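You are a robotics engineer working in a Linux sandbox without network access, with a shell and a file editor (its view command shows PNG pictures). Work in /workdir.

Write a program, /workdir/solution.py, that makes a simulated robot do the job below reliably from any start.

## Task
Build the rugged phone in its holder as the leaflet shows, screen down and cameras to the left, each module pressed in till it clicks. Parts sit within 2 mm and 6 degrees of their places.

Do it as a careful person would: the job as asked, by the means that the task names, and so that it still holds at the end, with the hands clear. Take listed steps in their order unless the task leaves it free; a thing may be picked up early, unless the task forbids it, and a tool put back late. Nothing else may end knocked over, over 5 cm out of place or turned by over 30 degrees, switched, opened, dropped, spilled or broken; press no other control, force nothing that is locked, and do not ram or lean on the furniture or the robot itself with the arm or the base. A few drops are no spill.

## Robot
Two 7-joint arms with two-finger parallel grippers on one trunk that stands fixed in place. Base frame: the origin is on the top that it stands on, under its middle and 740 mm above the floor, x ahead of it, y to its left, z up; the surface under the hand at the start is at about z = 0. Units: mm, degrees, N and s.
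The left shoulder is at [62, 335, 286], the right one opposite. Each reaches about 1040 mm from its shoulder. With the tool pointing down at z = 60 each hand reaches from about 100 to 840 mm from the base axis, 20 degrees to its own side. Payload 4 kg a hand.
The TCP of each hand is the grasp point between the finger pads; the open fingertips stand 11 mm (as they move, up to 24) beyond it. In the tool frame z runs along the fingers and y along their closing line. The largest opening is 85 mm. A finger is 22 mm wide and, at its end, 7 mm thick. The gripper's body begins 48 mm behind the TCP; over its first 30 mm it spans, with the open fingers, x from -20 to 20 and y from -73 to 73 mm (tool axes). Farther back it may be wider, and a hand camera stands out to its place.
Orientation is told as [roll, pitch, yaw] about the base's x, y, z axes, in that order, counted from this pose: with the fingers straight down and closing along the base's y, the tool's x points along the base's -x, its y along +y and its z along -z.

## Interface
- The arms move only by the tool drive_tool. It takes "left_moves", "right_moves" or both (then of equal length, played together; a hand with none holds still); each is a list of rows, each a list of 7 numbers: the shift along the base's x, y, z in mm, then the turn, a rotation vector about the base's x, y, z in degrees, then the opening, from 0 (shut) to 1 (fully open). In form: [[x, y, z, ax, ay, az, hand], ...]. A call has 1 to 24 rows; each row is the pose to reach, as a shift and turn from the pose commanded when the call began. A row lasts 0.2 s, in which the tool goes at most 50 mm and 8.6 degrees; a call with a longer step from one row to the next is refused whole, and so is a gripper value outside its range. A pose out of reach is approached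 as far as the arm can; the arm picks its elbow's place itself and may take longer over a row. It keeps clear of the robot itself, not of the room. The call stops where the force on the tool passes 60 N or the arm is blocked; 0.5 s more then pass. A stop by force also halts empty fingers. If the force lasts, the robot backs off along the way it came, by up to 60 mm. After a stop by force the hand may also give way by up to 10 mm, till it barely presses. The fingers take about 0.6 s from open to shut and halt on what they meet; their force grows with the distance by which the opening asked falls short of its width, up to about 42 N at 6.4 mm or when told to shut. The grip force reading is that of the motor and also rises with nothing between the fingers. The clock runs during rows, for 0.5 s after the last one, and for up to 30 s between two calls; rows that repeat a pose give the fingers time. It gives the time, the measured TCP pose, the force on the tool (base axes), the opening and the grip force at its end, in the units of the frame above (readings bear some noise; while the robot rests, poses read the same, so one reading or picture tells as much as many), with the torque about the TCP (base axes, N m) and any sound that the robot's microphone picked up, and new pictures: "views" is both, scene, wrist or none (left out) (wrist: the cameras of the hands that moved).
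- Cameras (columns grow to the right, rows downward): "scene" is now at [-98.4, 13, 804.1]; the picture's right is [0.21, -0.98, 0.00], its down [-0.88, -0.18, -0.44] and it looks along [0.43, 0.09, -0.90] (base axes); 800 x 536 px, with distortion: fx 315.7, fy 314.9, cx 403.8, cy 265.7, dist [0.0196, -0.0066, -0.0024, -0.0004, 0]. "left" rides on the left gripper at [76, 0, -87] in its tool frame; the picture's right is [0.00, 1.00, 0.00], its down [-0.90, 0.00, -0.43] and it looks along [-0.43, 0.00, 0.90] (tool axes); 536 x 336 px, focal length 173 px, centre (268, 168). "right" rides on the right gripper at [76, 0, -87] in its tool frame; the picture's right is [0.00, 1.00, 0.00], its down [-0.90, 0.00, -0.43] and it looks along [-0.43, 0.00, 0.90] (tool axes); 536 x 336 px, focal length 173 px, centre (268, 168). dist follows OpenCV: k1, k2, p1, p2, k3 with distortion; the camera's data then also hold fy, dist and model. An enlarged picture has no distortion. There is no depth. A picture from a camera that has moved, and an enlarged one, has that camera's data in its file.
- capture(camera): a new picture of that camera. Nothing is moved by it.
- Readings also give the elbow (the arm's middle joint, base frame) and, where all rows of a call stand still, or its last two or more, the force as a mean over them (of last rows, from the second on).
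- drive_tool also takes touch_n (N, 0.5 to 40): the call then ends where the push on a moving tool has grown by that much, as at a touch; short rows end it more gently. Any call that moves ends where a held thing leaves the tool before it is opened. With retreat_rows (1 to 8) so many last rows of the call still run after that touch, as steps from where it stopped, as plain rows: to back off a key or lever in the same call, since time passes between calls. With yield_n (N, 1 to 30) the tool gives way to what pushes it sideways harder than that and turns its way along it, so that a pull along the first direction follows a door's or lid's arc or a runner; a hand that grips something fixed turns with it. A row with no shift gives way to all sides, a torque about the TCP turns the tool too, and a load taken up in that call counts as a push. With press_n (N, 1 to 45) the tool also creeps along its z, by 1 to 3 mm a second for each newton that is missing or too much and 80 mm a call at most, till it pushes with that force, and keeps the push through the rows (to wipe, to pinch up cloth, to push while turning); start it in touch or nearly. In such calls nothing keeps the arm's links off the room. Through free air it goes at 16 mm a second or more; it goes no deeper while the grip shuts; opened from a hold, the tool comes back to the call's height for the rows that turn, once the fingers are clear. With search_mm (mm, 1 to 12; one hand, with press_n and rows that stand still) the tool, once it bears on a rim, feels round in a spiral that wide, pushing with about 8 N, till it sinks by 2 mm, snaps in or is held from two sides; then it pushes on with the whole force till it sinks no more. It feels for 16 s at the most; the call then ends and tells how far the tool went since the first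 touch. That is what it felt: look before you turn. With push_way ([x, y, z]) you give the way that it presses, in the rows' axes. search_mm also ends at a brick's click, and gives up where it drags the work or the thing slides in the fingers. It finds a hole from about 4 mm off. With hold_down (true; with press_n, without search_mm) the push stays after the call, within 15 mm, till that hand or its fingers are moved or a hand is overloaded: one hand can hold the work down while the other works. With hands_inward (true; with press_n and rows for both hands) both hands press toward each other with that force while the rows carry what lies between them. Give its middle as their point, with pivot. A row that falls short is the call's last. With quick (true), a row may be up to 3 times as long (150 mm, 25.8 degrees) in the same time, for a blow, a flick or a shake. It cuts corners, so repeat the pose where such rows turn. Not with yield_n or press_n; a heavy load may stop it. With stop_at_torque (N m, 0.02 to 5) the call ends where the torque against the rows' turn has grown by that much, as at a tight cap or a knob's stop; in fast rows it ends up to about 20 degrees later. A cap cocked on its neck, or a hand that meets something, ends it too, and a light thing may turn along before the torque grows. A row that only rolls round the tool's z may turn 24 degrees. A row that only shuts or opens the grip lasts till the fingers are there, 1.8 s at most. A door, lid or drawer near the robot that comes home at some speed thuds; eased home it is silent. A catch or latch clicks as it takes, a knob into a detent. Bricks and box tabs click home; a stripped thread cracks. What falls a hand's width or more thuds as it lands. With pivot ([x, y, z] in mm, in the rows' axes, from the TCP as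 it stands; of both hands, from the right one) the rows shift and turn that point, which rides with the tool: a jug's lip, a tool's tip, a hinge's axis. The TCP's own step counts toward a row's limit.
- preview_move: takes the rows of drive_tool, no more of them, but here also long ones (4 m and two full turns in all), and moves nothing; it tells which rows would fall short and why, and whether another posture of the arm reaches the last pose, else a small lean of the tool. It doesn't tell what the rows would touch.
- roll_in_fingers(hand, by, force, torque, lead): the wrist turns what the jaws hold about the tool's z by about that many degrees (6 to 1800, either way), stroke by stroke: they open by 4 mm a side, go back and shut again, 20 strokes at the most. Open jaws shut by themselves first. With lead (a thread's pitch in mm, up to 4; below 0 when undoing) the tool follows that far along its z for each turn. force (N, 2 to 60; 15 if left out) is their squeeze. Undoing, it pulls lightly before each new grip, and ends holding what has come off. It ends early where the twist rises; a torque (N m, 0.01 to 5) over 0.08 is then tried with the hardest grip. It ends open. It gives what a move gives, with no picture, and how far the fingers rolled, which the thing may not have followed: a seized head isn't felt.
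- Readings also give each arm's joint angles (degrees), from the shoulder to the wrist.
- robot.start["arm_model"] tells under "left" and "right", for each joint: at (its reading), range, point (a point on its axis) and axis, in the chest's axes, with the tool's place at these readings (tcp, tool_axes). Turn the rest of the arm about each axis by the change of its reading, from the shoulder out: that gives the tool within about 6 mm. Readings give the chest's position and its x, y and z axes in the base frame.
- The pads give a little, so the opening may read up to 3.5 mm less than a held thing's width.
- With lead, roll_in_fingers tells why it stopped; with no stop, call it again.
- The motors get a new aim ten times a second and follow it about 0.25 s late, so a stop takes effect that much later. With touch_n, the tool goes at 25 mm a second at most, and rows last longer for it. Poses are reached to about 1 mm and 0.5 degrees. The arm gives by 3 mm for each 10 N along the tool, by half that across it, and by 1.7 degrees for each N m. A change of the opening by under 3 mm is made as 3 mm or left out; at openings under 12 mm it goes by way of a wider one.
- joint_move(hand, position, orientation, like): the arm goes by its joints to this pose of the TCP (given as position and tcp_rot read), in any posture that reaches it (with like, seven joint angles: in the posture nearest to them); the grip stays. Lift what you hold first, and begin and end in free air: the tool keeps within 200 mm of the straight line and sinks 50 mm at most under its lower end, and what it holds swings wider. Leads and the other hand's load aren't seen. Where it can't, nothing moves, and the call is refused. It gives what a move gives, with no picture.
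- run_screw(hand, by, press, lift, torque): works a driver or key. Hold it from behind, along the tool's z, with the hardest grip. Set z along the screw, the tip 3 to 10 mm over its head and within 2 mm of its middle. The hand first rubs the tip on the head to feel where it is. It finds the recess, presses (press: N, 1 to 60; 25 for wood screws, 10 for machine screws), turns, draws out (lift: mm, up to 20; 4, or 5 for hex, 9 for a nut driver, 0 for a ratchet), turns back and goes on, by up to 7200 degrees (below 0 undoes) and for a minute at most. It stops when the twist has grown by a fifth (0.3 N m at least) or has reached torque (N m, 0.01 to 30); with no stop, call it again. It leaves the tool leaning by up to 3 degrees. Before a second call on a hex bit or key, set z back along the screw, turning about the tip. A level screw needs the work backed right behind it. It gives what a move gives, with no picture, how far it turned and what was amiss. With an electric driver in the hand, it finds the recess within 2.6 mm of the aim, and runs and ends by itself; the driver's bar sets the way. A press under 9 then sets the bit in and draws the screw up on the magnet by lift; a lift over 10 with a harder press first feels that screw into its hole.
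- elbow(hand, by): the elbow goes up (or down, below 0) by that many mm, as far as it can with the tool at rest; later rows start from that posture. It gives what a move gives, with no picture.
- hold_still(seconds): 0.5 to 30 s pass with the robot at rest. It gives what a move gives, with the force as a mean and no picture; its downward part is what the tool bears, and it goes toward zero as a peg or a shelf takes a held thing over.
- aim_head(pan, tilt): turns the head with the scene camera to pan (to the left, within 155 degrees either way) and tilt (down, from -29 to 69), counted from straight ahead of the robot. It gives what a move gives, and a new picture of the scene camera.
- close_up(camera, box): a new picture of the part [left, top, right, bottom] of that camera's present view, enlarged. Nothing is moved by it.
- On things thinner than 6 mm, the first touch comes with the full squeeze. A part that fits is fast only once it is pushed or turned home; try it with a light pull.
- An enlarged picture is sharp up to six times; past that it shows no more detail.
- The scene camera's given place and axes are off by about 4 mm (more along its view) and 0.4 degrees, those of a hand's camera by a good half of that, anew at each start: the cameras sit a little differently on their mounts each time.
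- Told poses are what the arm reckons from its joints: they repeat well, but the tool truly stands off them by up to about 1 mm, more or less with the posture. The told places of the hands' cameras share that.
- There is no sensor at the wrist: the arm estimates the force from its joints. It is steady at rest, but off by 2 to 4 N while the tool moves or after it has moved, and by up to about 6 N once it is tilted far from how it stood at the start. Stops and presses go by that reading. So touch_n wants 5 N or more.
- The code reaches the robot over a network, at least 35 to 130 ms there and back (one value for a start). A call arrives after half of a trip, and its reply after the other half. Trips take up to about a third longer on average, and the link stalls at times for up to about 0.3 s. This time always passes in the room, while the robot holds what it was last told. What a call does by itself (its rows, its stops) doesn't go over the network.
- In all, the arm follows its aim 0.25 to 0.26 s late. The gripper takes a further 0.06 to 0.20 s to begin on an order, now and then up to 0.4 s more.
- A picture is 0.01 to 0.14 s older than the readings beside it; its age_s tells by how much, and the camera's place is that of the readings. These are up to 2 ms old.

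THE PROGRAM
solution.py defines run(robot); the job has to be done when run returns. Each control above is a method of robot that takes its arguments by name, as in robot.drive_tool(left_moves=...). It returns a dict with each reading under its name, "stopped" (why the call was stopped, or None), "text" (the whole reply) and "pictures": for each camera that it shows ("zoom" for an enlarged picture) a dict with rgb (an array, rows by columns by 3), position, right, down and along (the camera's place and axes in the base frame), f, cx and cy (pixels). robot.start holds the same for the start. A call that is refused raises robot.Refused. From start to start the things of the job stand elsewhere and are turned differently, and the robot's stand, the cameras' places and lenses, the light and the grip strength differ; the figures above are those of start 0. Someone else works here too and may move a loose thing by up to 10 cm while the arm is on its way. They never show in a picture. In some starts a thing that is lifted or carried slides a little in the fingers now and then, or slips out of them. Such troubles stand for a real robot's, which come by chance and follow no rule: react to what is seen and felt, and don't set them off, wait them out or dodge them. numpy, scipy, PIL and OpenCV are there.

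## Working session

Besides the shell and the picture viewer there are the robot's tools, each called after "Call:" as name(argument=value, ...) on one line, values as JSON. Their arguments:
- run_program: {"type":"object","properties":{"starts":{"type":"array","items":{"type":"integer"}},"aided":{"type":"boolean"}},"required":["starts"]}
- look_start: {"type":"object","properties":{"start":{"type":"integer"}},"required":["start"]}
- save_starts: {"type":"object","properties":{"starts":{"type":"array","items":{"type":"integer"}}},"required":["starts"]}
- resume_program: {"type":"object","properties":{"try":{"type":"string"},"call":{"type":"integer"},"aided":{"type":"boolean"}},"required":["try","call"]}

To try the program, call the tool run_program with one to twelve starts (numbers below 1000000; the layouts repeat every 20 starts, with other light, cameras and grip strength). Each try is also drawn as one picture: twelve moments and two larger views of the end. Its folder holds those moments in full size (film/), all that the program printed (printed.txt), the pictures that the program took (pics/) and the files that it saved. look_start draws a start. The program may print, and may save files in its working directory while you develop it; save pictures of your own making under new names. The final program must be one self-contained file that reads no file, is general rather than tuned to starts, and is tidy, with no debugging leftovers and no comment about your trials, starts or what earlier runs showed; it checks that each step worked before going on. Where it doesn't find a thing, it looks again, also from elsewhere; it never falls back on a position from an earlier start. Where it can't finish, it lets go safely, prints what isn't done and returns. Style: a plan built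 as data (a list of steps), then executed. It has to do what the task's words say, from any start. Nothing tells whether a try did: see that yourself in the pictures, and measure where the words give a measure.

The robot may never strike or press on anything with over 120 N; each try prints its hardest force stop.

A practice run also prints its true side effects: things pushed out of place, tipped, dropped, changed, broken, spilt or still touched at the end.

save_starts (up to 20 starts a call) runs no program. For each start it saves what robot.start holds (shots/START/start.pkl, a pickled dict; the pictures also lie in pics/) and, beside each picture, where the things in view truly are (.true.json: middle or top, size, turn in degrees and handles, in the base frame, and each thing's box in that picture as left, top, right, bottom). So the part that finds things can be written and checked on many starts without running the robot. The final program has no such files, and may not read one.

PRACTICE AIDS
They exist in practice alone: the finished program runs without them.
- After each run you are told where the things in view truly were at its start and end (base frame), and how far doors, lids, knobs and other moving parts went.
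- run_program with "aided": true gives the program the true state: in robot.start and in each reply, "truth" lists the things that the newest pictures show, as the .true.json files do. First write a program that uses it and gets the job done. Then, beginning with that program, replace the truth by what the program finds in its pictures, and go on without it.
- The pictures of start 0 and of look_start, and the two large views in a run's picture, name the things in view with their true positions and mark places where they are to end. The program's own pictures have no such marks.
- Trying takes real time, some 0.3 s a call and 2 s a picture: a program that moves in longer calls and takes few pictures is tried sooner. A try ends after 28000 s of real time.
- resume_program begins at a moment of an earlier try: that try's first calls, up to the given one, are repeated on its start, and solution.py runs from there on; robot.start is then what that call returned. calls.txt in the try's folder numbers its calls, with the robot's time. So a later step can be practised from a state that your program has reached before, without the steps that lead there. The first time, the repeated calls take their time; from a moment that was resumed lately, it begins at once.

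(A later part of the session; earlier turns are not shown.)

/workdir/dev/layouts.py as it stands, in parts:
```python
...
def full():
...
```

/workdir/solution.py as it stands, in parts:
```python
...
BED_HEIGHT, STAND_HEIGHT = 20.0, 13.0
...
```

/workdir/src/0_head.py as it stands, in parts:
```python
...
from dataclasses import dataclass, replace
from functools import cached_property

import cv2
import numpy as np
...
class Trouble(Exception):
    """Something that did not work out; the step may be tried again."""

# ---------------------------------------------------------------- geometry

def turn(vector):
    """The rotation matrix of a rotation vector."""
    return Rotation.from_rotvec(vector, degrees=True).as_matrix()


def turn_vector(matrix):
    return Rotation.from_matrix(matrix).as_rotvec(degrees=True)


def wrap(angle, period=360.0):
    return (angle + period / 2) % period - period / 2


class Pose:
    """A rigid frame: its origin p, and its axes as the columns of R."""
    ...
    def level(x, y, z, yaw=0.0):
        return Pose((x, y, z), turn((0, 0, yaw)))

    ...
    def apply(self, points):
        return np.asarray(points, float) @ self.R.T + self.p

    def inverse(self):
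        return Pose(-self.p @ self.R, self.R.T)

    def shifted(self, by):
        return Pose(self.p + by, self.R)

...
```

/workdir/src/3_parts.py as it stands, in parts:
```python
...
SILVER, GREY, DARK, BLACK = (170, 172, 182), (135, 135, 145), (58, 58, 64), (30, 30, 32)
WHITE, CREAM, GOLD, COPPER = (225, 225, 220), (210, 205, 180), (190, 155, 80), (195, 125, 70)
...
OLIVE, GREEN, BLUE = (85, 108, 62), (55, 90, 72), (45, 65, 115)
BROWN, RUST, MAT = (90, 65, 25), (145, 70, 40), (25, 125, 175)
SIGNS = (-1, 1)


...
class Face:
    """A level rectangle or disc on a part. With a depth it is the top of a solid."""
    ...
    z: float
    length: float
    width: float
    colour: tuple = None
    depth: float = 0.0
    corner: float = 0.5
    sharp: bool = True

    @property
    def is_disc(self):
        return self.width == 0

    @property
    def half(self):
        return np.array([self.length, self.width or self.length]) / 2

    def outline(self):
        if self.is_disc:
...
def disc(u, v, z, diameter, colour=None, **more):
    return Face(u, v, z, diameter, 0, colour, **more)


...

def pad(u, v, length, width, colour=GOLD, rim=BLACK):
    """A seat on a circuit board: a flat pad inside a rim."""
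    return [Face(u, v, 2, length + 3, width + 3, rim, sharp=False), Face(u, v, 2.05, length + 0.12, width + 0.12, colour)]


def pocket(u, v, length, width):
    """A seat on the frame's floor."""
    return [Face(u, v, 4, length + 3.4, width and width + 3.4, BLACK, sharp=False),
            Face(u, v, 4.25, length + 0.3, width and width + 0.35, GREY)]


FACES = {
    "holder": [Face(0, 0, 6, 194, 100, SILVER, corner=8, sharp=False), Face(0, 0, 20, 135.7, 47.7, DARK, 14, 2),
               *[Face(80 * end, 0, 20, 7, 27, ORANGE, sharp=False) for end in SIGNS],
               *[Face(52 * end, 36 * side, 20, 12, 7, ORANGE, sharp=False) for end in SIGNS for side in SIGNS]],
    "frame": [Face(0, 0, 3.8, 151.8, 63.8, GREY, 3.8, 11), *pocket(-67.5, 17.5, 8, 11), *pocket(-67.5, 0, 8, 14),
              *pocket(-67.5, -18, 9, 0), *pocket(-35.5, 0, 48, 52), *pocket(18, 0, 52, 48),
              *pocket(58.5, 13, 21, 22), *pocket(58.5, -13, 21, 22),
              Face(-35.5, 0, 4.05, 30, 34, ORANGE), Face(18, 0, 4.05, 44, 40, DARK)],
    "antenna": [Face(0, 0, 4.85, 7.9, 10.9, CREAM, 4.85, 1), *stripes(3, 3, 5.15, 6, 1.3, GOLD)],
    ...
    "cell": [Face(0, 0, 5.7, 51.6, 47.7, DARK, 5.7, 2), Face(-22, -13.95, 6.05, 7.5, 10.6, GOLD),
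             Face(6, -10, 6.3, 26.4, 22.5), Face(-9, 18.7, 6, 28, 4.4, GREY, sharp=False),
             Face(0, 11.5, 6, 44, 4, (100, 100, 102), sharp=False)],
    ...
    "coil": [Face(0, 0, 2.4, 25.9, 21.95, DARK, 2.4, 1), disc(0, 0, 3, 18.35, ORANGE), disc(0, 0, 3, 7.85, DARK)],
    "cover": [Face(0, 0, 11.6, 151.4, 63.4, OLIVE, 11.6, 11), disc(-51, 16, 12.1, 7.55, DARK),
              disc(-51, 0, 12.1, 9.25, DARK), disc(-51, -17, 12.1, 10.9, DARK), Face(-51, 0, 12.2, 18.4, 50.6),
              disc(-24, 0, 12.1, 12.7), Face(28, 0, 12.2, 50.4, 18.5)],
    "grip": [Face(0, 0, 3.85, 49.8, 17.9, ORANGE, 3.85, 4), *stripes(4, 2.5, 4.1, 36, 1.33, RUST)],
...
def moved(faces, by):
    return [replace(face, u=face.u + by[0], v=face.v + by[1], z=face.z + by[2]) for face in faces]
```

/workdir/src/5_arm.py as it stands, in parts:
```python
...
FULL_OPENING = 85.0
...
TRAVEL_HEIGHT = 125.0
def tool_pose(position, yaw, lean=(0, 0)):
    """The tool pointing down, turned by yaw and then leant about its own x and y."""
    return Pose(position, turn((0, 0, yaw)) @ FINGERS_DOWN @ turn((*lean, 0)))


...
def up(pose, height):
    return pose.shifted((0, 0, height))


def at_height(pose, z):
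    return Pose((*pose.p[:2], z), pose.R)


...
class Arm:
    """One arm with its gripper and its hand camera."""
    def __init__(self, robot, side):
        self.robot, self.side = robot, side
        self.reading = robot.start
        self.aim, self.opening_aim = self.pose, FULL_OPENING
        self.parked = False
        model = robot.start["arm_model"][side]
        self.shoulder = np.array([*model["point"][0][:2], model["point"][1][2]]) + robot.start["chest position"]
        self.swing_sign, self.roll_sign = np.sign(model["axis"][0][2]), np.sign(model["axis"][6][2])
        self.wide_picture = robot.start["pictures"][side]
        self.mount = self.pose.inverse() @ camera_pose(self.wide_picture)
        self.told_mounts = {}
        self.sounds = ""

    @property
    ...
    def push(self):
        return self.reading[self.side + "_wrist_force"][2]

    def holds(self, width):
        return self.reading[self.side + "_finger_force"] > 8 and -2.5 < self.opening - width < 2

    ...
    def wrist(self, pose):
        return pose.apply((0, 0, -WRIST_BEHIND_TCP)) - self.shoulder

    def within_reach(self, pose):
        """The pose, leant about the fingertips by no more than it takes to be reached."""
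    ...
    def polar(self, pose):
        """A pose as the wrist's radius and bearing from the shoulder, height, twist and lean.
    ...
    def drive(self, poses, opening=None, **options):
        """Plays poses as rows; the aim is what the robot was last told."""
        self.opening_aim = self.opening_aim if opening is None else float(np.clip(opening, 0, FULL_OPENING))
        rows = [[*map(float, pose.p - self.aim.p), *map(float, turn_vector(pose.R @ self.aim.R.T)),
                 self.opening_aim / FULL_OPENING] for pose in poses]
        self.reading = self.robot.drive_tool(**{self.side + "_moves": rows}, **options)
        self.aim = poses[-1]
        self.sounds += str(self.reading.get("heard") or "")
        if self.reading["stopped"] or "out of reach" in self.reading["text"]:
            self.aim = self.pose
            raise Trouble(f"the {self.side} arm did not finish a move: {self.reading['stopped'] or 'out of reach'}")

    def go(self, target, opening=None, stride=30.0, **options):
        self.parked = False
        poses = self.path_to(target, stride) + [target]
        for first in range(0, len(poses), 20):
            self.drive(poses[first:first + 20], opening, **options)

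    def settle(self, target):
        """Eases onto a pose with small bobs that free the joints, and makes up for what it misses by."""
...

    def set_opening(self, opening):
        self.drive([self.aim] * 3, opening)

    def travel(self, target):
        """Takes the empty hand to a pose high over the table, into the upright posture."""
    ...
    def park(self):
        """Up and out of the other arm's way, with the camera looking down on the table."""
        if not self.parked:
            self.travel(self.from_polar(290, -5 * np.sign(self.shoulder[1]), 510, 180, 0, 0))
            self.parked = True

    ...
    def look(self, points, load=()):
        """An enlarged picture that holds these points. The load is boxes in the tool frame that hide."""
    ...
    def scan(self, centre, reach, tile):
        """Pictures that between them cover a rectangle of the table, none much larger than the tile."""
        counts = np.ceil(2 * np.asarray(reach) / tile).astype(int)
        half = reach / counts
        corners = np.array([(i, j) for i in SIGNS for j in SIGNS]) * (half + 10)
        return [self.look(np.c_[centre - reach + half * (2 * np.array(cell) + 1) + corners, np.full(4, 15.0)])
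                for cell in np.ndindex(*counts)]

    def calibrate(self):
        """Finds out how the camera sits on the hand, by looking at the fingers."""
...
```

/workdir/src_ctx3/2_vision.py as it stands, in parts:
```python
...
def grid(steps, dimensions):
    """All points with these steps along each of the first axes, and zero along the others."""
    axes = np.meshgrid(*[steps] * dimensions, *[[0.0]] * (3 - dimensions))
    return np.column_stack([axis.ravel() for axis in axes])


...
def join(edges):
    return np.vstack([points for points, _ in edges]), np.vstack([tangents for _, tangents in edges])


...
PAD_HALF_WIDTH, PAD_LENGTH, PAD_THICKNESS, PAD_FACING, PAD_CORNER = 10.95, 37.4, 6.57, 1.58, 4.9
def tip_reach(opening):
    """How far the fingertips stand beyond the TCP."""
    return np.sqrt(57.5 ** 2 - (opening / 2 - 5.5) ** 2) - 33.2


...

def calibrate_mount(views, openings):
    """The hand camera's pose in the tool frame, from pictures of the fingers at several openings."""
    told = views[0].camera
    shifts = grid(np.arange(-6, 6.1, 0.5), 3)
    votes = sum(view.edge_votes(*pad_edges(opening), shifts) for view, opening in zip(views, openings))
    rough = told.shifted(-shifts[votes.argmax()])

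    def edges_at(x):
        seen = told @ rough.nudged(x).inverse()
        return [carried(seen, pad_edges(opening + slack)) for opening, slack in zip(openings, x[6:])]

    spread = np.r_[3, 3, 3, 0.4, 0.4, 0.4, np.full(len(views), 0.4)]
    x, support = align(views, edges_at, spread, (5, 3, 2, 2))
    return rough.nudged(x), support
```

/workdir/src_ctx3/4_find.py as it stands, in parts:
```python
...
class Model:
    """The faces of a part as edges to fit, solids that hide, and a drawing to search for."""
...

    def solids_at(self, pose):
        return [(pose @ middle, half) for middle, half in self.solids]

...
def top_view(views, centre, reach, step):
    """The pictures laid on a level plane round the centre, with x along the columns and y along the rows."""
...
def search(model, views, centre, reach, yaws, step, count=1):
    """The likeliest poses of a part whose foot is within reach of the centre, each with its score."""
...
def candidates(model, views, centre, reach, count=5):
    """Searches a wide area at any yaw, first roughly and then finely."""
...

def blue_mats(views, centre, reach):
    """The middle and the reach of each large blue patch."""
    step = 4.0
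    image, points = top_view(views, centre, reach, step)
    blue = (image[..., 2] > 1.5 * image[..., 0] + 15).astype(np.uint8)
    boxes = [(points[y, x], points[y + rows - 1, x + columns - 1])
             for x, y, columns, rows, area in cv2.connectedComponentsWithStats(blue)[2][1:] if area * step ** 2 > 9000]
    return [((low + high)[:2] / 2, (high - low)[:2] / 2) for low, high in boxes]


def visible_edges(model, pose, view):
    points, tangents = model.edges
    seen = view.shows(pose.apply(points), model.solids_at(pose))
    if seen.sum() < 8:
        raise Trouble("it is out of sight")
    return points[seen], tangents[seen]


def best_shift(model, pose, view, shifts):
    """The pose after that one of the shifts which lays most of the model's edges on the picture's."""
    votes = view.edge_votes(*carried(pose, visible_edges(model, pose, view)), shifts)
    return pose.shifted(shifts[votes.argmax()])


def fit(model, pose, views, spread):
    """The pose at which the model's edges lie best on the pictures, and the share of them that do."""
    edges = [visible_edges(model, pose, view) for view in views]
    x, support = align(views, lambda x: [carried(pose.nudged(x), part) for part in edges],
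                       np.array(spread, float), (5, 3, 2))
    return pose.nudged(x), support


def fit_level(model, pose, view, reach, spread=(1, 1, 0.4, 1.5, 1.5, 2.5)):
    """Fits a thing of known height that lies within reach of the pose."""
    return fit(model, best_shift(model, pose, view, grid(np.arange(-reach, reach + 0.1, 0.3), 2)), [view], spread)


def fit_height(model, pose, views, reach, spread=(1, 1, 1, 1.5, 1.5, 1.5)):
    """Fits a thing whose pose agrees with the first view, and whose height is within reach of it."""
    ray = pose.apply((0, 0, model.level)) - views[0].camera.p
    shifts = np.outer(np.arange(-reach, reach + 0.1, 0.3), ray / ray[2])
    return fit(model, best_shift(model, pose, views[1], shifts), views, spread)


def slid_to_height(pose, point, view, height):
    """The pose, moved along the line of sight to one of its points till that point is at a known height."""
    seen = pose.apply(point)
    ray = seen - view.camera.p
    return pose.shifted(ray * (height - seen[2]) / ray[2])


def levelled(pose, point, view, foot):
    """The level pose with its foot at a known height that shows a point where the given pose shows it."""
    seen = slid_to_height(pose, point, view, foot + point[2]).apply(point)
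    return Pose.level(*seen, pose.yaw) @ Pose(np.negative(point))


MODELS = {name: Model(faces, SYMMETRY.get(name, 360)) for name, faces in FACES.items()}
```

View /workdir/pics/a.png

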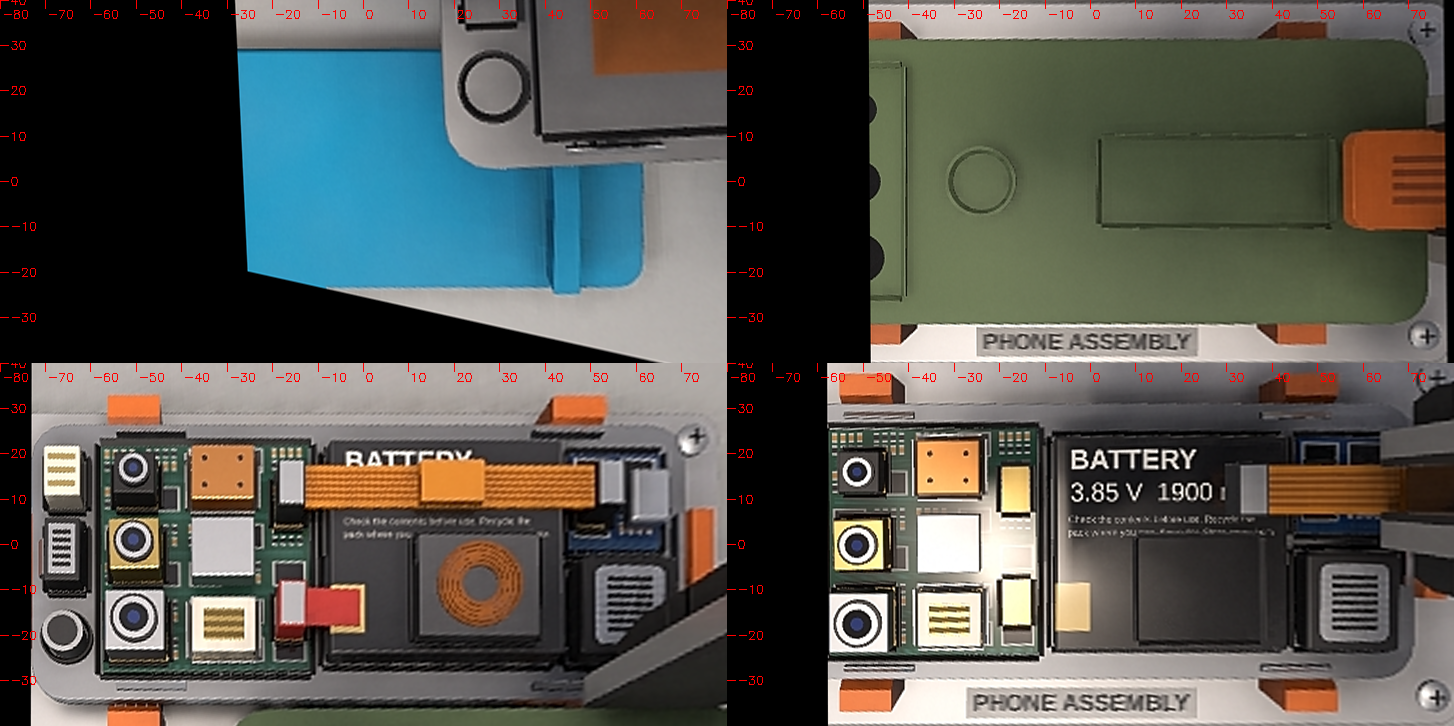

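```bash
cd /workdir; python - <<'E'
p='src/0_head.py'; s=open(p).read()
s=s.replace("from functools import cached_property\n","from functools import cached_property\nfrom itertools import product\n")
s=s.replace('''    @property
    def yaw(self):''','''    def turned_about(self, point, vector):
        """This frame after a turn about a point, both in the axes that it is given in."""
        return Pose(point, turn(vector)) @ self.shifted(np.negative(point))

    @property
    def yaw(self):''')
open(p,'w').write(s)

p='src/3_parts.py'; s=open(p).read()
s=s.replace('''    return [Face(u, v, 2, length + 3, width + 3, rim, sharp=False), Face(u, v, 2.05, length + 0.12, width + 0.12, colour)]''',
'''    return [rim(u, v, 2, length, width, rim_colour), Face(u, v, 2.05, length + 0.12, width + 0.12, colour)]''')
s=s.replace('''def pad(u, v, length, width, colour=GOLD, rim=BLACK):''','''def rim(u, v, z, length, width, colour=None):
    """The low wall round a seat. The seat's own face comes after it and hollows it out."""
    return Face(u, v, z + 1.4, length + 3.2, width and width + 3.2, colour, sharp=False)


def pad(u, v, length, width, colour=GOLD, rim_colour=BLACK):''')
s=s.replace('''    return [Face(u, v, 4, length + 3.4, width and width + 3.4, BLACK, sharp=False),
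            Face(u, v, 4.25, length + 0.3, width and width + 0.35, GREY)]''','''    return [rim(u, v, 4, length, width, BLACK), Face(u, v, 4.25, length + 0.3, width and width + 0.35, GREY)]''')
s=s.replace('''Face(80 * end, 0, 20, 7, 27''','''Face(80 * end, 0, 25, 7, 27''').replace("36 * side, 20, 12, 7","36 * side, 25, 12, 7")
s=s.replace('''Face(18, 0, 4.05, 44, 40, DARK)],''','''Face(18, 0, 4.05, 44, 40, DARK),
              Face(-73, 0, 6.4, 2, 8, sharp=False), Face(73, 0, 6.4, 2, 20, sharp=False),
              *[Face(u, 29 * side, 6.4, 16, 2, sharp=False) for u in (-47, 49) for side in SIGNS]],''')
s=s.replace('''             Face(6, -10, 6.3, 26.4, 22.5),''','''             rim(6, -10, 6, 26, 22), Face(6, -10, 6.3, 26.4, 22.5),''')
s=s.replace('''    "cover": [Face(0, 0, 11.6, 151.4, 63.4, OLIVE, 11.6, 11), disc(-51, 16, 12.1, 7.55, DARK),
              disc(-51, 0, 12.1, 9.25, DARK), disc(-51, -17, 12.1, 10.9, DARK), Face(-51, 0, 12.2, 18.4, 50.6),
              disc(-24, 0, 12.1, 12.7), Face(28, 0, 12.2, 50.4, 18.5)],''','''    "cover": [Face(0, 0, 11.6, 151.4, 63.4, OLIVE, 11.6, 11), rim(-51, 0, 12, 18, 50), Face(-51, 0, 12.2, 18.4, 50.6),
              disc(-51, 16, 12.1, 7.55, DARK), disc(-51, 0, 12.1, 9.25, DARK), disc(-51, -17, 12.1, 10.9, DARK),
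              rim(-24, 0, 12, 12, 0), disc(-24, 0, 12.1, 12.7), rim(28, 0, 12, 50, 18), Face(28, 0, 12.2, 50.4, 18.5)],''')
open(p,'w').write(s)

p='src/4_find.py'; s=open(p).read()
a=s.index('def blue_mats'); b=s.index('def visible_edges')
s=s[:a]+'''def blue_mats(views, centre, reach):
    """The pose and the face of each large blue patch."""
    step = 3.0
    image, points = top_view(views, np.r_[centre, MAT_HEIGHT], reach, step)
    blue = (image[..., 2] > 1.5 * image[..., 0] + 15).astype(np.uint8)
    _, labels, boxes, _ = cv2.connectedComponentsWithStats(cv2.morphologyEx(blue, cv2.MORPH_OPEN, np.ones((3, 3))))
    rectangles = [cv2.minAreaRect(points[labels == label][:, :2].astype(np.float32))
                  for label, box in enumerate(boxes) if label and box[-1] * step ** 2 > 9000]
    return [(Pose.level(*middle, 0, yaw), Face(0, 0, MAT_HEIGHT, *np.add(size, step))) for middle, size, yaw in rectangles]


'''+s[b:]
s=s.replace('''MODELS = {name''','''def fit_anyhow(model, pose, views, reach):
    """Fits a thing that may lie at a slant, trying several slants to begin with."""
    middle, results = pose.apply((0, 0, model.level)), []
    slants = np.array([4, 11, 22]) * min(1, 30 / model.radius)
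    for slant, bearing in [(0, 0), *product(slants, range(0, 360, 60))]:
        start = pose.turned_about(middle, slant * turn((0, 0, bearing))[:, 0])
        start, _ = fit_level(model, start, views[0], 2.1, (1.5, 1.5, 2, 3, 3, 3))
        found, support = fit_height(model, start, views, reach, (1, 1, 1, 3, 3, 2))
        results.append((support - 0.002 * found.tilt, found, support))
        if support > 0.95:
            break
    return max(results, key=lambda result: result[0])[1:]


def fit_in_hand(model, held, view, tips):
    """Fits a held thing that may have slid along the pads and turned between them.

    Its distance from the fingertips is hard to see, and is taken to be as it was.
    """
    results = []
    shifts = np.array(list(product(np.arange(-12, 12.1, 0.3), np.arange(-0.9, 1, 0.3), [0]))) @ view.tool.R.T
    for pitch in np.array([0, -5, 5, -11, 11, -18, 18]) * min(1, 40 / model.radius):
        start = best_shift(model, view.tool @ held.turned_about(tips, (0, pitch, 0)), view, shifts)
        pose, support = fit(model, start, [view], (1, 1, 0.4, 1.5, 1.5, 2))
        ray = pose.apply((0, 0, model.level)) - view.camera.p
        error = pose.inverse().apply(view.tool.apply(tips))[2] - held.inverse().apply(tips)[2]
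        found = view.tool.inverse() @ pose.shifted(ray * error / (ray @ pose.R[:, 2]))
        results.append((support - 0.004 * abs(pitch), found, support))
        if support > 0.97:
            break
    return max(results, key=lambda result: result[0])[1:]


class Relief:
    """A map of the heights round a point. Things are poses with faces; later faces replace earlier ones."""
    STEP, REACH = 0.25, 130.0

    def __init__(self, things, centre):
        self.corner = centre[:2] - self.REACH
        self.map = np.zeros((int(2 * self.REACH / self.STEP),) * 2, np.float32)
        for pose, faces in things:
            for face in faces:
                corners = pose.apply(np.insert(face.outline(), 2, face.z, axis=1))
                cv2.fillConvexPoly(self.map, self.cells(corners), float(corners[:, 2].max()))

    def cells(self, points):
        return np.round((points[:, :2] - self.corner) / self.STEP).astype(np.int32)

    def under(self, points):
        columns, rows = np.clip(self.cells(points), 0, len(self.map) - 1).T
        return self.map[rows, columns]

    def clearance(self, points):
        return float(np.min(points[:, 2] - self.under(points)))


MODELS = {name''')
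s=s.replace('''    def solids_at(''','''    def footprint(self, share=1.0):
        """Points all over the plane of its foot, or over the middle of it."""
        return grid(np.linspace(-share, share, 41), 2) * np.r_[self.half, 0]

    def gap(self, pose, other):
        """How far apart its corners lie in two poses, sideways."""
        return float(np.linalg.norm((self.corners(pose) - self.corners(other))[:, :2], axis=1).mean())

    def solids_at(''')
s=s.rstrip('\n')+'''


def stand_faces(name):
    """What a part lies on at the start, in the frame of the part."""
    if name == "frame":
        return [Face(0, 0, MAT_HEIGHT - STAND_HEIGHT, 122, 52), *[Face(45 * end, 0, 0, 7, 52) for end in SIGNS]]
    return [] if name == "cover" else [Face(0, 0, 0, *np.maximum(2 * MODELS[name].half - 5, 4))]


'''
open(p,'w').write(s)
p='src/3_parts.py'; s=open(p).read()
s=s.replace("SIGNS = (-1, 1)\n","MAT_HEIGHT, STAND_HEIGHT, BED_HEIGHT = 3.0, 13.0, 20.0\n")
open(p,'w').write(s)
p='src/0_head.py'; s=open(p).read()
s=s.replace('''# ---------------------------------------------------------------- geometry
''','''# ---------------------------------------------------------------- geometry

SIGNS = (-1, 1)

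''')
open(p,'w').write(s)

p='src/2_vision.py'; s=open(p).read()
s=s.replace('''def calibrate_mount(''','''def finger_soles(closed, opened):
    """Points on the undersides of the pads and of the links behind them, as they go between two openings."""
    x, y = np.array(list(product(np.linspace(-11.4, 11.4, 22), np.linspace(0, 7.2, 8)))).T
    return np.vstack([np.c_[x, side * (opening / 2 + out), np.full(len(x), tip_reach(opening) - back)]
                      for opening in np.linspace(closed, opened, 3) for side in SIGNS
                      for out, back in ((y, 0), (PAD_THICKNESS + 2 * y, 14))])


def calibrate_mount(''')
open(p,'w').write(s)

p='src/5_arm.py'; s=open(p).read()
s=s.replace('''    def set_opening(''','''    def feel_down(self, target):
        """The height at which the tool comes to rest on its way to a pose, with at most a light push."""
        self.drive([target] * 4)
        return self.pose.p[2]

    def set_opening(''')
open(p,'w').write(s)
E
cat > src/6_plan.py <<'E'
# ---------------------------------------------------------------- the plan

@dataclass(frozen=True)
class Hold:
    """A way to grip a part."""
    closing: str            # the axis of the part along which the fingers close
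    width: float            # its width there
    top: float              # its height there
    at: tuple = (0, 0)      # where the middle of the fingers is
    bite: float = 3.9       # how far down its sides the fingertips go

    def tool(self, point, opening, flip):
        """The tool with its fingertips at a point, in the frame of the part."""
        return tool_pose(np.add(point, (0, 0, tip_reach(opening))), flip + (90 if self.closing == "u" else 0))

    def grasp(self, flip):
        return self.tool((*self.at, self.top - self.bite), self.width, flip)


@dataclass(frozen=True)
class Step:
    """One part to be fitted."""
    part: str
    title: str
    seat: tuple             # where its foot belongs, in the frame of the phone
    holds: tuple            # the ways to grip it, the usual one first
    press: tuple            # the point on its top to be pressed
    clicks: bool = True

    @property
    def model(self):
        return MODELS[self.part]


def either_way(length, width, top, at=(0, 0)):
    return Hold("u", length, top, at), Hold("v", width, top)


PLAN = [
    Step("frame", "screen frame", (0, 0, 0), (Hold("v", 64, 4, bite=7),), (10, 0, 4), clicks=False),
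    Step("antenna", "antenna block", (-67.5, 17.5, 4), either_way(8, 11, 5), (0, 0, 5)),
    Step("earpiece", "earpiece", (-67.5, 0, 4), either_way(8, 14, 5), (0, 0, 5)),
    Step("motor", "coin motor", (-67.5, -18, 4), either_way(9, 9, 4.1), (0, -1, 4.2)),
    Step("board", "main board", (-35.5, 0, 4), (Hold("v", 52, 2, (8, 0)), Hold("u", 47.5, 3.4, (0, -14))), (4, 1, 6)),
    Step("speaker", "loudspeaker", (58.5, -13, 4), either_way(21, 22, 5.2), (0, 0, 6)),
    Step("charge", "charge board", (58.5, 13, 4), either_way(21, 22, 2.1), (3, 0, 5.5)),
    Step("card", "card module", (-31.5, -17, 6), either_way(14, 12, 4.1, (0, -2)), (0, -1, 4)),
    Step("shield", "copper shield", (-31.5, 17, 6), either_way(14, 12, 4.1, (0, 3.5)), (0, 1, 4)),
    Step("small", "small camera", (-51, 16, 6), either_way(9, 9, 5.1), (0, 0, 6.2)),
    Step("medium", "medium camera", (-51, 0, 6), either_way(11, 11, 5.6), (0, 0, 6.7)),
    Step("large", "large camera", (-51, -17, 6), either_way(13, 13, 6.1), (0, 0, 7.2)),
    Step("cell", "cell", (18, 0, 4), either_way(52, 48, 5.7)[::-1], (0, 0, 6.2)),
    Step("ribbon", "bridge ribbon", (18.25, 12, 6), (Hold("v", 9, 7.7),), (0, 0, 7.7)),
    Step("link", "power link", (-10.5, -14, 6), (Hold("v", 10, 7, (-6, 0)),), (-5, 0, 7.1)),
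    Step("coil", "charging coil", (24, -10, 10), either_way(26, 22, 2.5, (0, -2)), (0, 0, 3)),
    Step("cover", "back cover", (0, 0, 4), (Hold("v", 64, 12, bite=6),), (0, 0, 12)),
    Step("grip", "finger grip", (28, 0, 16), either_way(50, 18, 4.1)[::-1], (0, 0, 4)),
    Step("reader", "fingerprint reader", (-24, 0, 16), either_way(12, 12, 4.1)[::-1], (0, 0, 4)),
    Step("window", "camera window", (-51, 0, 16), either_way(18, 50, 4.1), (0, 0, 4.2)),
]


E
cat > src/7_job.py <<'E'
# ---------------------------------------------------------------- the table

TABLE_CENTRE, TABLE_REACH = np.array([300.0, 90.0]), np.array([300.0, 600.0])
WIDE_TILE, FINE_TILE, NEAR_TILE = (600, 800), (150, 250), (125, 125)
SEARCH_HEIGHT, SEARCH_REACH = 300.0, np.array([120.0, 120.0])
HOVER, STEP_BACK = 18.0, 45.0
GOOD_SUPPORT = 0.6


def stepped_back(pose, by=STEP_BACK):
    """The tool drawn back so that its camera is nearly over what was under the fingers."""
    return pose.shifted(-by * pose.R[:, 0] * (1, 1, 0))


@dataclass(frozen=True)
class Grasp:
    """A hand on a loose part."""
    arm: Arm
    hold: Hold
    flip: float
    tool: Pose              # in the frame of the part
    opening: float          # on the way down


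class Table:
    """What is known of the things on the table, and how to get at them."""

    def __init__(self, arms):
        self.arms = arms
        self.mats, self.stands, self.places = [], {}, {}
        self.phone = None
        self.built = moved(FACES["holder"], (0, 0, -BED_HEIGHT))

    def seat_of(self, step):
        return self.phone @ Pose(step.seat)

    def relief(self, centre):
        return Relief([*[(pose, [face]) for pose, face in self.mats],
                       *[(pose, stand_faces(name)) for name, pose in self.stands.items()],
                       (self.phone, self.built),
                       *[(pose, FACES[name]) for name, pose in self.places.items()]], centre)

    def like_phone(self, model, pose):
        """Of the poses in which a part looks the same, the one that is turned most like the phone."""
        return pose @ Pose.level(0, 0, 0, wrap(pose.yaw - self.phone.yaw, model.symmetry) + self.phone.yaw - pose.yaw)

    # ---- finding things

    def nearest_arms(self, point):
        return sorted(self.arms, key=lambda arm: np.linalg.norm(arm.shoulder[:2] - point[:2]))

    def is_taken(self, point):
        """Whether a loose thing is known to lie there."""
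        return any(np.all(np.abs(pose.inverse().apply(point)[:2]) < MODELS[name].half)
                   for name, pose in self.places.items())

    def hits(self, names, areas):
        """The places that look like these things, the likeliest first. An area is pictures, centre and reach."""
        found = [(score, name, pose) for name in names for views, centre, reach in areas
                 for score, pose in candidates(MODELS[name], views,
                                               np.r_[centre, 0 if name in ("holder", "cover") else STAND_HEIGHT], reach)]
        return [(name, pose) for score, name, pose in sorted(found, key=lambda hit: -hit[0]) if score > 0.3]

    def note(self, names, areas):
        for name, pose in self.hits(names, areas):
            if name not in self.places and not self.is_taken(pose.p):
                self.places[name] = pose

    def halves(self, tile):
        """Each half of the table, as its arm sees it from high up."""
        for arm in self.arms:
            arm.park()
        reach = TABLE_REACH * (1, 0.62)
        centres = [TABLE_CENTRE + (0, np.sign(arm.shoulder[1])) * (TABLE_REACH - reach) for arm in self.arms]
        return [(arm.scan(centre, reach, tile), centre, reach) for arm, centre in zip(self.arms, centres)]

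    def survey(self):
        halves = self.halves(WIDE_TILE)
        self.note(["holder", "frame", "cover"], halves)
        self.mats = blue_mats([view for views, *_ in halves for view in views], TABLE_CENTRE, TABLE_REACH)
        boxes = [(pose.p[:2], np.abs(pose.R[:2, :2]) @ face.half) for pose, face in self.mats]
        self.note([step.part for step in PLAN if step.part not in ("frame", "cover")],
                  [(self.nearest_arms(centre)[0].scan(centre, reach, FINE_TILE), centre, reach) for centre, reach in boxes])
        if "holder" not in self.places:
            self.note(["holder"], self.halves(FINE_TILE))
        if "holder" not in self.places:
            raise Trouble("the holder is not to be seen")
        holder = self.places.pop("holder")
        self.phone = Pose.level(*holder.p[:2], BED_HEIGHT, wrap(holder.yaw + 90, 180) - 90)
        self.stands = dict(self.places)

    def bring(self, arm, pose):
        """Takes an empty hand to a pose, with the other arm out of the way."""
        for other in self.arms:
            if other is not arm:
                other.park()
        if np.linalg.norm(arm.aim.p - pose.p) > 1.5 * STEP_BACK or (arm.aim.R.T @ pose.R)[0, 0] < 0.9:
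            arm.travel(arm.within_reach(at_height(pose, max(pose.p[2], TRAVEL_HEIGHT))))
        arm.go(arm.within_reach(pose))

    def look_down_on(self, point, choice):
        """Pictures of what is round a point, from well above it."""
        views = [(arm, stepped_back(tool_pose((*point[:2], SEARCH_HEIGHT), yaw), 40))
                 for arm in self.arms for yaw in range(0, 360, 30)]
        arm, vantage = sorted(views, key=lambda view: self.awkwardness(*view))[3 * choice]
        self.bring(arm, vantage)
        arm.set_opening(FULL_OPENING)
        return arm.scan(point[:2], SEARCH_REACH, NEAR_TILE), point[:2], SEARCH_REACH

    def sightings(self, step, near):
        """Where a part may be: round where it last was, then anywhere, then round there from elsewhere."""
        for choice in range(3):
            close = near is not None and choice != 1
            areas = [self.look_down_on(near, choice)] if close else self.halves(FINE_TILE)
            poses = [pose for _, pose in self.hits([step.part], areas) if not self.is_taken(pose.p)]
            yield from poses[:3]

    # ---- choosing a hand

    def awkwardness(self, arm, pose):
        """How much a pose leans, strains the wrist, or nears the robot's columns and the leaflet."""
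        reached = arm.within_reach(pose)
        lean = np.linalg.norm(turn_vector(reached.R.T @ pose.R))
        radius, _, _, twist = arm.polar(reached)[:4]
        hand = reached.apply([(95, 0, -87), *[(30 * i, 65 * j, -60) for i in SIGNS for j in SIGNS]])
        links = np.linspace(arm.shoulder, arm.shoulder + arm.wrist(reached), 12)
        columns = np.array([other.shoulder[:2] for other in self.arms] + [(0, 0)])
        to_columns = np.linalg.norm(hand[:, None, :2] - columns, axis=2).min()
        to_mast = np.linalg.norm(links[:, :2], axis=1).min()
        behind = self.phone.inverse().apply(hand)[:, 1].max()
        return (5 * lean + abs(radius - 430) / 50 + abs(twist - 180) / 60 + max(0, abs(twist - 180) - 135)
                + 3 * max(0, 70 - to_columns) + 3 * max(0, 100 - to_mast) + max(0, behind - 130))

    def best_grasp(self, step, part, arms, failed):
        """The grasp that gets the fingertips well down the part's sides, in an easy posture at both ends."""
        relief, options = self.relief(part.p), []
        for arm, hold, flip in product(arms, step.holds, (0, 180)):
            ends = [pose @ hold.grasp(flip) for pose in (part, self.seat_of(step))]
            strain = sum(self.awkwardness(arm, end) + 0.5 * self.awkwardness(arm, stepped_back(up(end, HOVER)))
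                         for end in ends) + 10 * (hold is not step.holds[0]) + 12 * failed.count(hold)
            usual = arm.within_reach(ends[0])
            for gap in (10, 6, 3.5):
                soles = finger_soles(hold.width, hold.width + gap)
                for offset in (0, -3, 3, -6, 6, -9, 9, -12, 12):
                    tool = usual @ Pose((offset, 0, 0))
                    rise = max(0, -relief.clearance(tool.apply(soles)))
                    lack = max(0, 3.5 - (hold.bite - rise))
                    cost = strain + rise + 25 * lack + 0.08 * offset ** 2 + 25 / gap
                    options.append((cost, Grasp(arm, hold, flip, part.inverse() @ up(tool, rise), hold.width + gap)))
        return min(options, key=lambda option: option[0])[1]

    # ---- close looks

    def inspect(self, step, grasp, guess):
        """The pose of a loose part, from two close looks. The hand ends over it."""
        arm, model, tool = grasp.arm, step.model, grasp.hold.grasp(grasp.flip)
        guess = Pose.level(*guess.p, guess.yaw)
        relief = self.relief(guess.p)
        height = max(guess.p[2], relief.under(guess.apply(grid(np.arange(-70, 71, 3), 2))).max() - 10) + HOVER
        self.bring(arm, stepped_back(at_height(guess, height + 8) @ tool))
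        arm.set_opening(grasp.hold.width + 10)
        views = [arm.look(model.corners(guess, 14))]
        fine = max(0.35, model.size / 70)
        turns = np.linspace(-10, 10, 5) * min(1, 30 / model.radius) if model.symmetry > 1 else np.zeros(1)
        score, pose = search(model, views, guess.p, 14, guess.yaw + turns, fine)[0]
        self.log("first", step, arm, views, pose, score)
        if score < 0.4:
            raise Missing("it is not where it was seen")
        arm.go(arm.within_reach(at_height(pose, height) @ tool))
        views.append(arm.look(model.corners(pose, 14)))
        pose, support = fit_anyhow(model, pose, views, 20)
        self.log("second", step, arm, views, pose, support)
        if support < GOOD_SUPPORT or relief.clearance(pose.apply(model.footprint(0.3))) < -2.8:
            raise Missing("what lies there is something else")
        stand = self.stands.get(step.part)
        on_stand = stand is not None and np.linalg.norm(stand.p - pose.p) < 6 and pose.tilt < 5
        if on_stand:
            pose = self.stands[step.part] = levelled(pose, (0, 0, model.level), views[1], stand.p[2])
        elif np.radians(pose.tilt) * model.radius < 0.8:
            heights = relief.under(pose.apply(model.footprint()))
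            foot = heights[np.abs(heights - pose.p[2]).argmin()]
            pose = levelled(pose, (0, 0, model.level), views[1], foot if abs(foot - pose.p[2]) < 2 else pose.p[2])
        return pose

    def sight_phone(self, arm, step, tool, load=()):
        """Measures the phone with two looks, of which the second is from this pose of the tool."""
        phone = Model(self.built)
        outline = self.phone.apply([(80 * i, 35 * j, z) for i in SIGNS for j in SIGNS for z in (0, 14)])
        views = []
        for pose in (stepped_back(tool), tool):
            arm.go(arm.within_reach(pose))
            views.append(arm.look(outline, load))
        pose = self.phone
        if step is PLAN[0]:
            found = search(MODELS["holder"], views[:1], up(pose, -BED_HEIGHT).p, 12, pose.yaw + np.linspace(-4, 4, 9), 1)
            pose = up(found[0][1], BED_HEIGHT)
        pose, _ = fit_level(phone, pose, views[0], 3, (1, 1, 0.6, 0.3, 0.3, 1))
        pose, support = fit_height(phone, pose, views, 2, (1, 1, 1, 0.3, 0.3, 1))
        self.log("phone", step, arm, views, pose, support, model=phone)
        if support < GOOD_SUPPORT:
            raise Trouble("the phone does not look as it should")
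        self.phone = levelled(pose, step.seat, views[0], BED_HEIGHT)

    def log(self, *args, **more):
        pass


class Missing(Trouble):
    """A part is not where it was thought to be."""


# ---------------------------------------------------------------- fitting a part

ATTEMPTS = 12
RELEASE_HEIGHT, PROUD = 1.5, 1.0
ON_SEAT, NEAR_SEAT = 1.3, 5.0
PRESS_DEPTHS = (3, 6, 9, 12, 15, 18, 21, 24, 27)
PRESS_LIMIT = 47.0


class Fitting:
    """The work on one step of the plan."""

    def __init__(self, table, step):
        self.table, self.step, self.model = table, step, step.model
        self.guess = table.places.pop(step.part, None)
        self.last_seen = self.guess and self.guess.p
        self.sightings = None
        self.grasp = self.held = None
        self.failed_holds, self.nudges = [], 0

    @property
    def arm(self):
        return self.grasp.arm

    @property
    def seat(self):
        return self.table.seat_of(self.step)

    def carry_out(self):
        for _ in range(ATTEMPTS):
            if self.guess is None:
                self.look_again()
            try:
                return self.attempt()
            except Trouble as trouble:
                print(f"{self.step.title}: {trouble}")
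                if isinstance(trouble, Missing):
                    self.guess = None
                self.free_hand()
        raise Trouble("it could not be fitted")

    def look_again(self):
        self.sightings = self.sightings or self.table.sightings(self.step, self.last_seen)
        self.guess = next(self.sightings, None)
        if self.guess is None:
            raise Trouble("it is not to be seen")

    def attempt(self):
        part = self.locate()
        if self.model.gap(part, self.seat) > NEAR_SEAT or part.tilt > 15 or self.nudges >= 2:
            self.nudges = 0
            self.pick(part)
            self.carry()
            part = self.look_at_seat()
        while self.model.gap(part, self.seat) > ON_SEAT:
            if self.nudges >= 2:
                raise Trouble("it lies beside its seat")
            self.nudge(part)
            part = self.look_at_seat()
        self.press()
        self.table.built += moved(self.model.faces, self.step.seat)

    def locate(self):
        """Chooses a grasp and measures the part with the hand turned that way."""
        table, step = self.table, self.step
        part = table.like_phone(self.model, self.guess)
        self.grasp = table.best_grasp(step, part, table.arms, self.failed_holds)
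        if self.model.radius > 60 and self.model.gap(part, self.seat) > 100:
            over_seat = up(self.seat, HOVER) @ self.grasp.hold.grasp(self.grasp.flip)
            table.bring(self.arm, stepped_back(over_seat))
            self.arm.set_opening(FULL_OPENING)
            table.sight_phone(self.arm, step, over_seat)
        for _ in range(2):
            planned = self.grasp
            part = table.inspect(step, planned, part)
            self.guess, self.last_seen, self.sightings = part, part.p, None
            self.grasp = table.best_grasp(step, part, [self.arm], self.failed_holds)
            if (self.grasp.hold, self.grasp.flip) == (planned.hold, planned.flip):
                break
        return part

    # ---- from where it lies to its seat

    def pick(self, part):
        """Grips the part and lifts it."""
        arm, hold, opening = self.arm, self.grasp.hold, self.grasp.opening
        tool = part @ self.grasp.tool
        above = tool.shifted(part.R[:, 2] * (self.model.top + 5))
        arm.go(arm.within_reach(at_height(above, max(above.p[2], arm.aim.p[2]))), opening)
        arm.go(above)
        arm.go(tool, touch_n=12)
        if self.table.relief(part.p).clearance(tool.apply(finger_soles(hold.width, opening))) < 1.2:
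            sag = tip_reach(hold.width) - tip_reach(opening)
            floor = arm.feel_down(up(tool, -sag - 1.5))
            tool = at_height(tool, max(tool.p[2], floor + sag + 0.4))
            arm.drive([tool] * 2)
        arm.settle(tool)
        arm.set_opening(hold.width - 4)
        self.table.log("gripped", self.step, arm, extra=(part.inverse() @ arm.pose, hold.closing, opening))
        if not arm.holds(hold.width):
            self.failed_holds.append(hold)
            raise Trouble("the fingers missed it")
        held = arm.pose.inverse() @ part
        roll = np.degrees(np.arcsin(held.R[1, 2]))
        self.held = Pose(held.p, turn((-roll, 0, 0)) @ held.R)
        arm.go(arm.within_reach(up(tool, max(self.seat.p[2] + HOVER - part.p[2], 14))), stride=15)

    def look_in_hand(self):
        """Measures the part between the fingers. Returns how far it has moved there."""
        arm, before = self.arm, self.held
        if not arm.holds(self.grasp.hold.width):
            raise Trouble("it slipped out of the fingers")
        view = arm.look(self.model.corners(arm.pose @ before, 10))
        held, support = fit_in_hand(self.model, before, view, (0, 0, tip_reach(arm.opening)))
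        self.table.log("in hand", self.step, arm, [view], view.tool @ held, support, before.inverse() @ held)
        if support < GOOD_SUPPORT - 0.1:
            raise Trouble("it cannot be made out between the fingers")
        self.held = held
        return np.linalg.norm(self.model.corners(held) - self.model.corners(before), axis=1).mean()

    def over(self, place, height=HOVER):
        """The tool's pose for holding the part over a place."""
        return self.arm.within_reach(up(place, height) @ self.held.inverse())

    def lowest_over(self, place):
        """The lowest pose over a place at which the fingers can open."""
        width = self.grasp.hold.width
        soles = self.over(place, 0).apply(finger_soles(width, width + 5))
        return self.over(place, max(RELEASE_HEIGHT, 0.4 - self.table.relief(place.p).clearance(soles)))

    def carry(self):
        """Takes the part over its seat, measures both, and lets go just above the seat."""
        arm, model = self.arm, self.model
        if model.radius <= 60:
            load = [(self.held @ Pose((0, 0, model.top / 2)), np.r_[model.half, model.top / 2] + 1.5)]
            self.table.sight_phone(arm, self.step, self.over(self.seat), load)
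        for _ in range(4):
            arm.go(self.over(self.seat))
            self.look_in_hand()
            release = self.lowest_over(self.seat)
            arm.go(up(release, 5))
            arm.go(release, stride=2.5)
            arm.settle(release)
            self.table.log("down", self.step, arm, extra=(release.inverse() @ arm.pose, release.p[2] - self.over(self.seat, 0).p[2]))
            if self.look_in_hand() < 0.7:
                break
        self.let_go(self.seat)

    def let_go(self, place):
        self.arm.set_opening(self.grasp.hold.width + 5)
        self.held, self.guess, self.last_seen = None, place, place.p
        self.arm.go(self.arm.within_reach(up(self.arm.aim, HOVER - 2)), stride=8)

    def free_hand(self):
        """After a trouble, sets down what is still held and lifts the hand clear."""
        arm = self.arm
        if self.held is not None and arm.holds(self.grasp.hold.width):
            place = self.table.stands.get(self.step.part, self.guess)
            try:
                arm.go(arm.within_reach(at_height(arm.aim, max(arm.aim.p[2], self.over(self.seat).p[2]))))
                arm.go(at_height(self.over(place), arm.aim.p[2]))
                arm.go(self.lowest_over(place), touch_n=10)
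            except Trouble as trouble:
                print(f"{self.step.title}: {trouble}")
            if arm.holds(self.grasp.hold.width):
                return self.let_go(arm.pose @ self.held)
        if self.held is not None:
            self.held, self.guess, self.last_seen = None, None, arm.pose.p
            self.failed_holds.append(self.grasp.hold)
        if arm.opening_aim > 0:
            arm.set_opening(self.grasp.opening)
        arm.go(arm.within_reach(at_height(arm.aim, max(arm.aim.p[2], 85))), stride=10)

    # ---- on the seat

    def look_at_seat(self):
        """The pose of the part on its seat, or on the rim round it."""
        model, middle = self.model, (0, 0, self.model.level)
        view = self.arm.look(model.corners(self.seat, 6))
        resting = up(self.seat, PROUD if self.step.clicks else 0)
        pose, support = fit_level(model, resting, view, 4.5, (1, 1, 0.4, 2, 2, 3))
        pose = slid_to_height(pose, middle, view, resting.p[2] + model.level)
        self.table.log("seated", self.step, self.arm, [view], pose, support, self.seat.inverse() @ pose)
        if support < GOOD_SUPPORT or model.gap(pose, self.seat) > NEAR_SEAT:
            raise Trouble("it has not landed on its seat")
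        return pose

    def touching(self, part):
        """The tool with its shut fingertips on the point that is pressed."""
        poses = [Pose.level(*part.p, part.yaw) @ self.step.holds[0].tool(self.step.press, 0, flip) for flip in (0, 180)]
        return self.arm.within_reach(min(poses, key=lambda pose: self.table.awkwardness(self.arm, pose)
                                         - 10 * pose.R[:, 0] @ self.arm.aim.R[:, 0]))

    def nudge(self, part):
        """Drags the part from the rim onto its seat with a light touch."""
        arm, start = self.arm, self.touching(part)
        end = at_height(self.seat, part.p[2]) @ Pose.level(*part.p, part.yaw).inverse() @ start
        self.nudges += 1
        arm.go(arm.within_reach(up(start, 12)), 0)
        arm.go(up(start, -2.5), stride=4)
        arm.go(up(end, -2.5), stride=0.8)
        arm.go(arm.within_reach(up(end, 12)), stride=5)
        arm.go(arm.within_reach(up(end, HOVER)), 30)

    def press(self):
        """Presses the part with the shut fingertips, harder and harder, till it clicks."""
        arm, touch = self.arm, self.touching(self.seat)
        arm.go(arm.within_reach(up(touch, 12)), 0)
        arm.go(up(touch, 3))
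        rest, last = arm.push, not self.step.clicks
        for depth in PRESS_DEPTHS[0 if self.step.clicks else 1:]:
            arm.drive([up(touch, -depth)] * 2)
            self.table.log("press", self.step, arm, extra=(touch.inverse() @ arm.pose, arm.push - rest))
            if last or arm.push - rest > PRESS_LIMIT:
                break
            last = arm.clicked
        arm.go(arm.within_reach(up(touch, 12)), stride=5)
        if self.step.clicks and not arm.clicked:
            self.nudges += 1
            raise Trouble("it did not click")


def run(robot):
    arms, to_do = [Arm(robot, side) for side in ("left", "right")], list(PLAN)
    table = Table(arms)
    try:
        for arm in arms:
            arm.park()
            arm.calibrate()
        table.survey()
        while to_do:
            for arm in arms:
                arm.clicked = False
            Fitting(table, to_do[0]).carry_out()
            to_do.pop(0)
    except Trouble as trouble:
        print(f"Stopped at the {to_do[0].title}: {trouble}. Not fitted:", ", ".join(step.title for step in to_do))
    for arm in arms:
        arm.park()


E
python - <<'E'
p='/workdir/src/5_arm.py'; s=open(p).read()
s=s.replace('''        self.sounds = ""
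''','''        self.clicked = False
''')
s=s.replace('''        self.sounds += str(self.reading.get("heard") or "")
''','''        heard = str(self.reading.get("heard") or "")
        if "snap" in heard or "pop" in heard:
            self.clicked = heard.rfind("snap") > heard.rfind("pop")
''')
open(p,'w').write(s)
E
grep -n "heard\|pop" runs/01[2-4]*/log.txt | head
```

```text
(no output)
```

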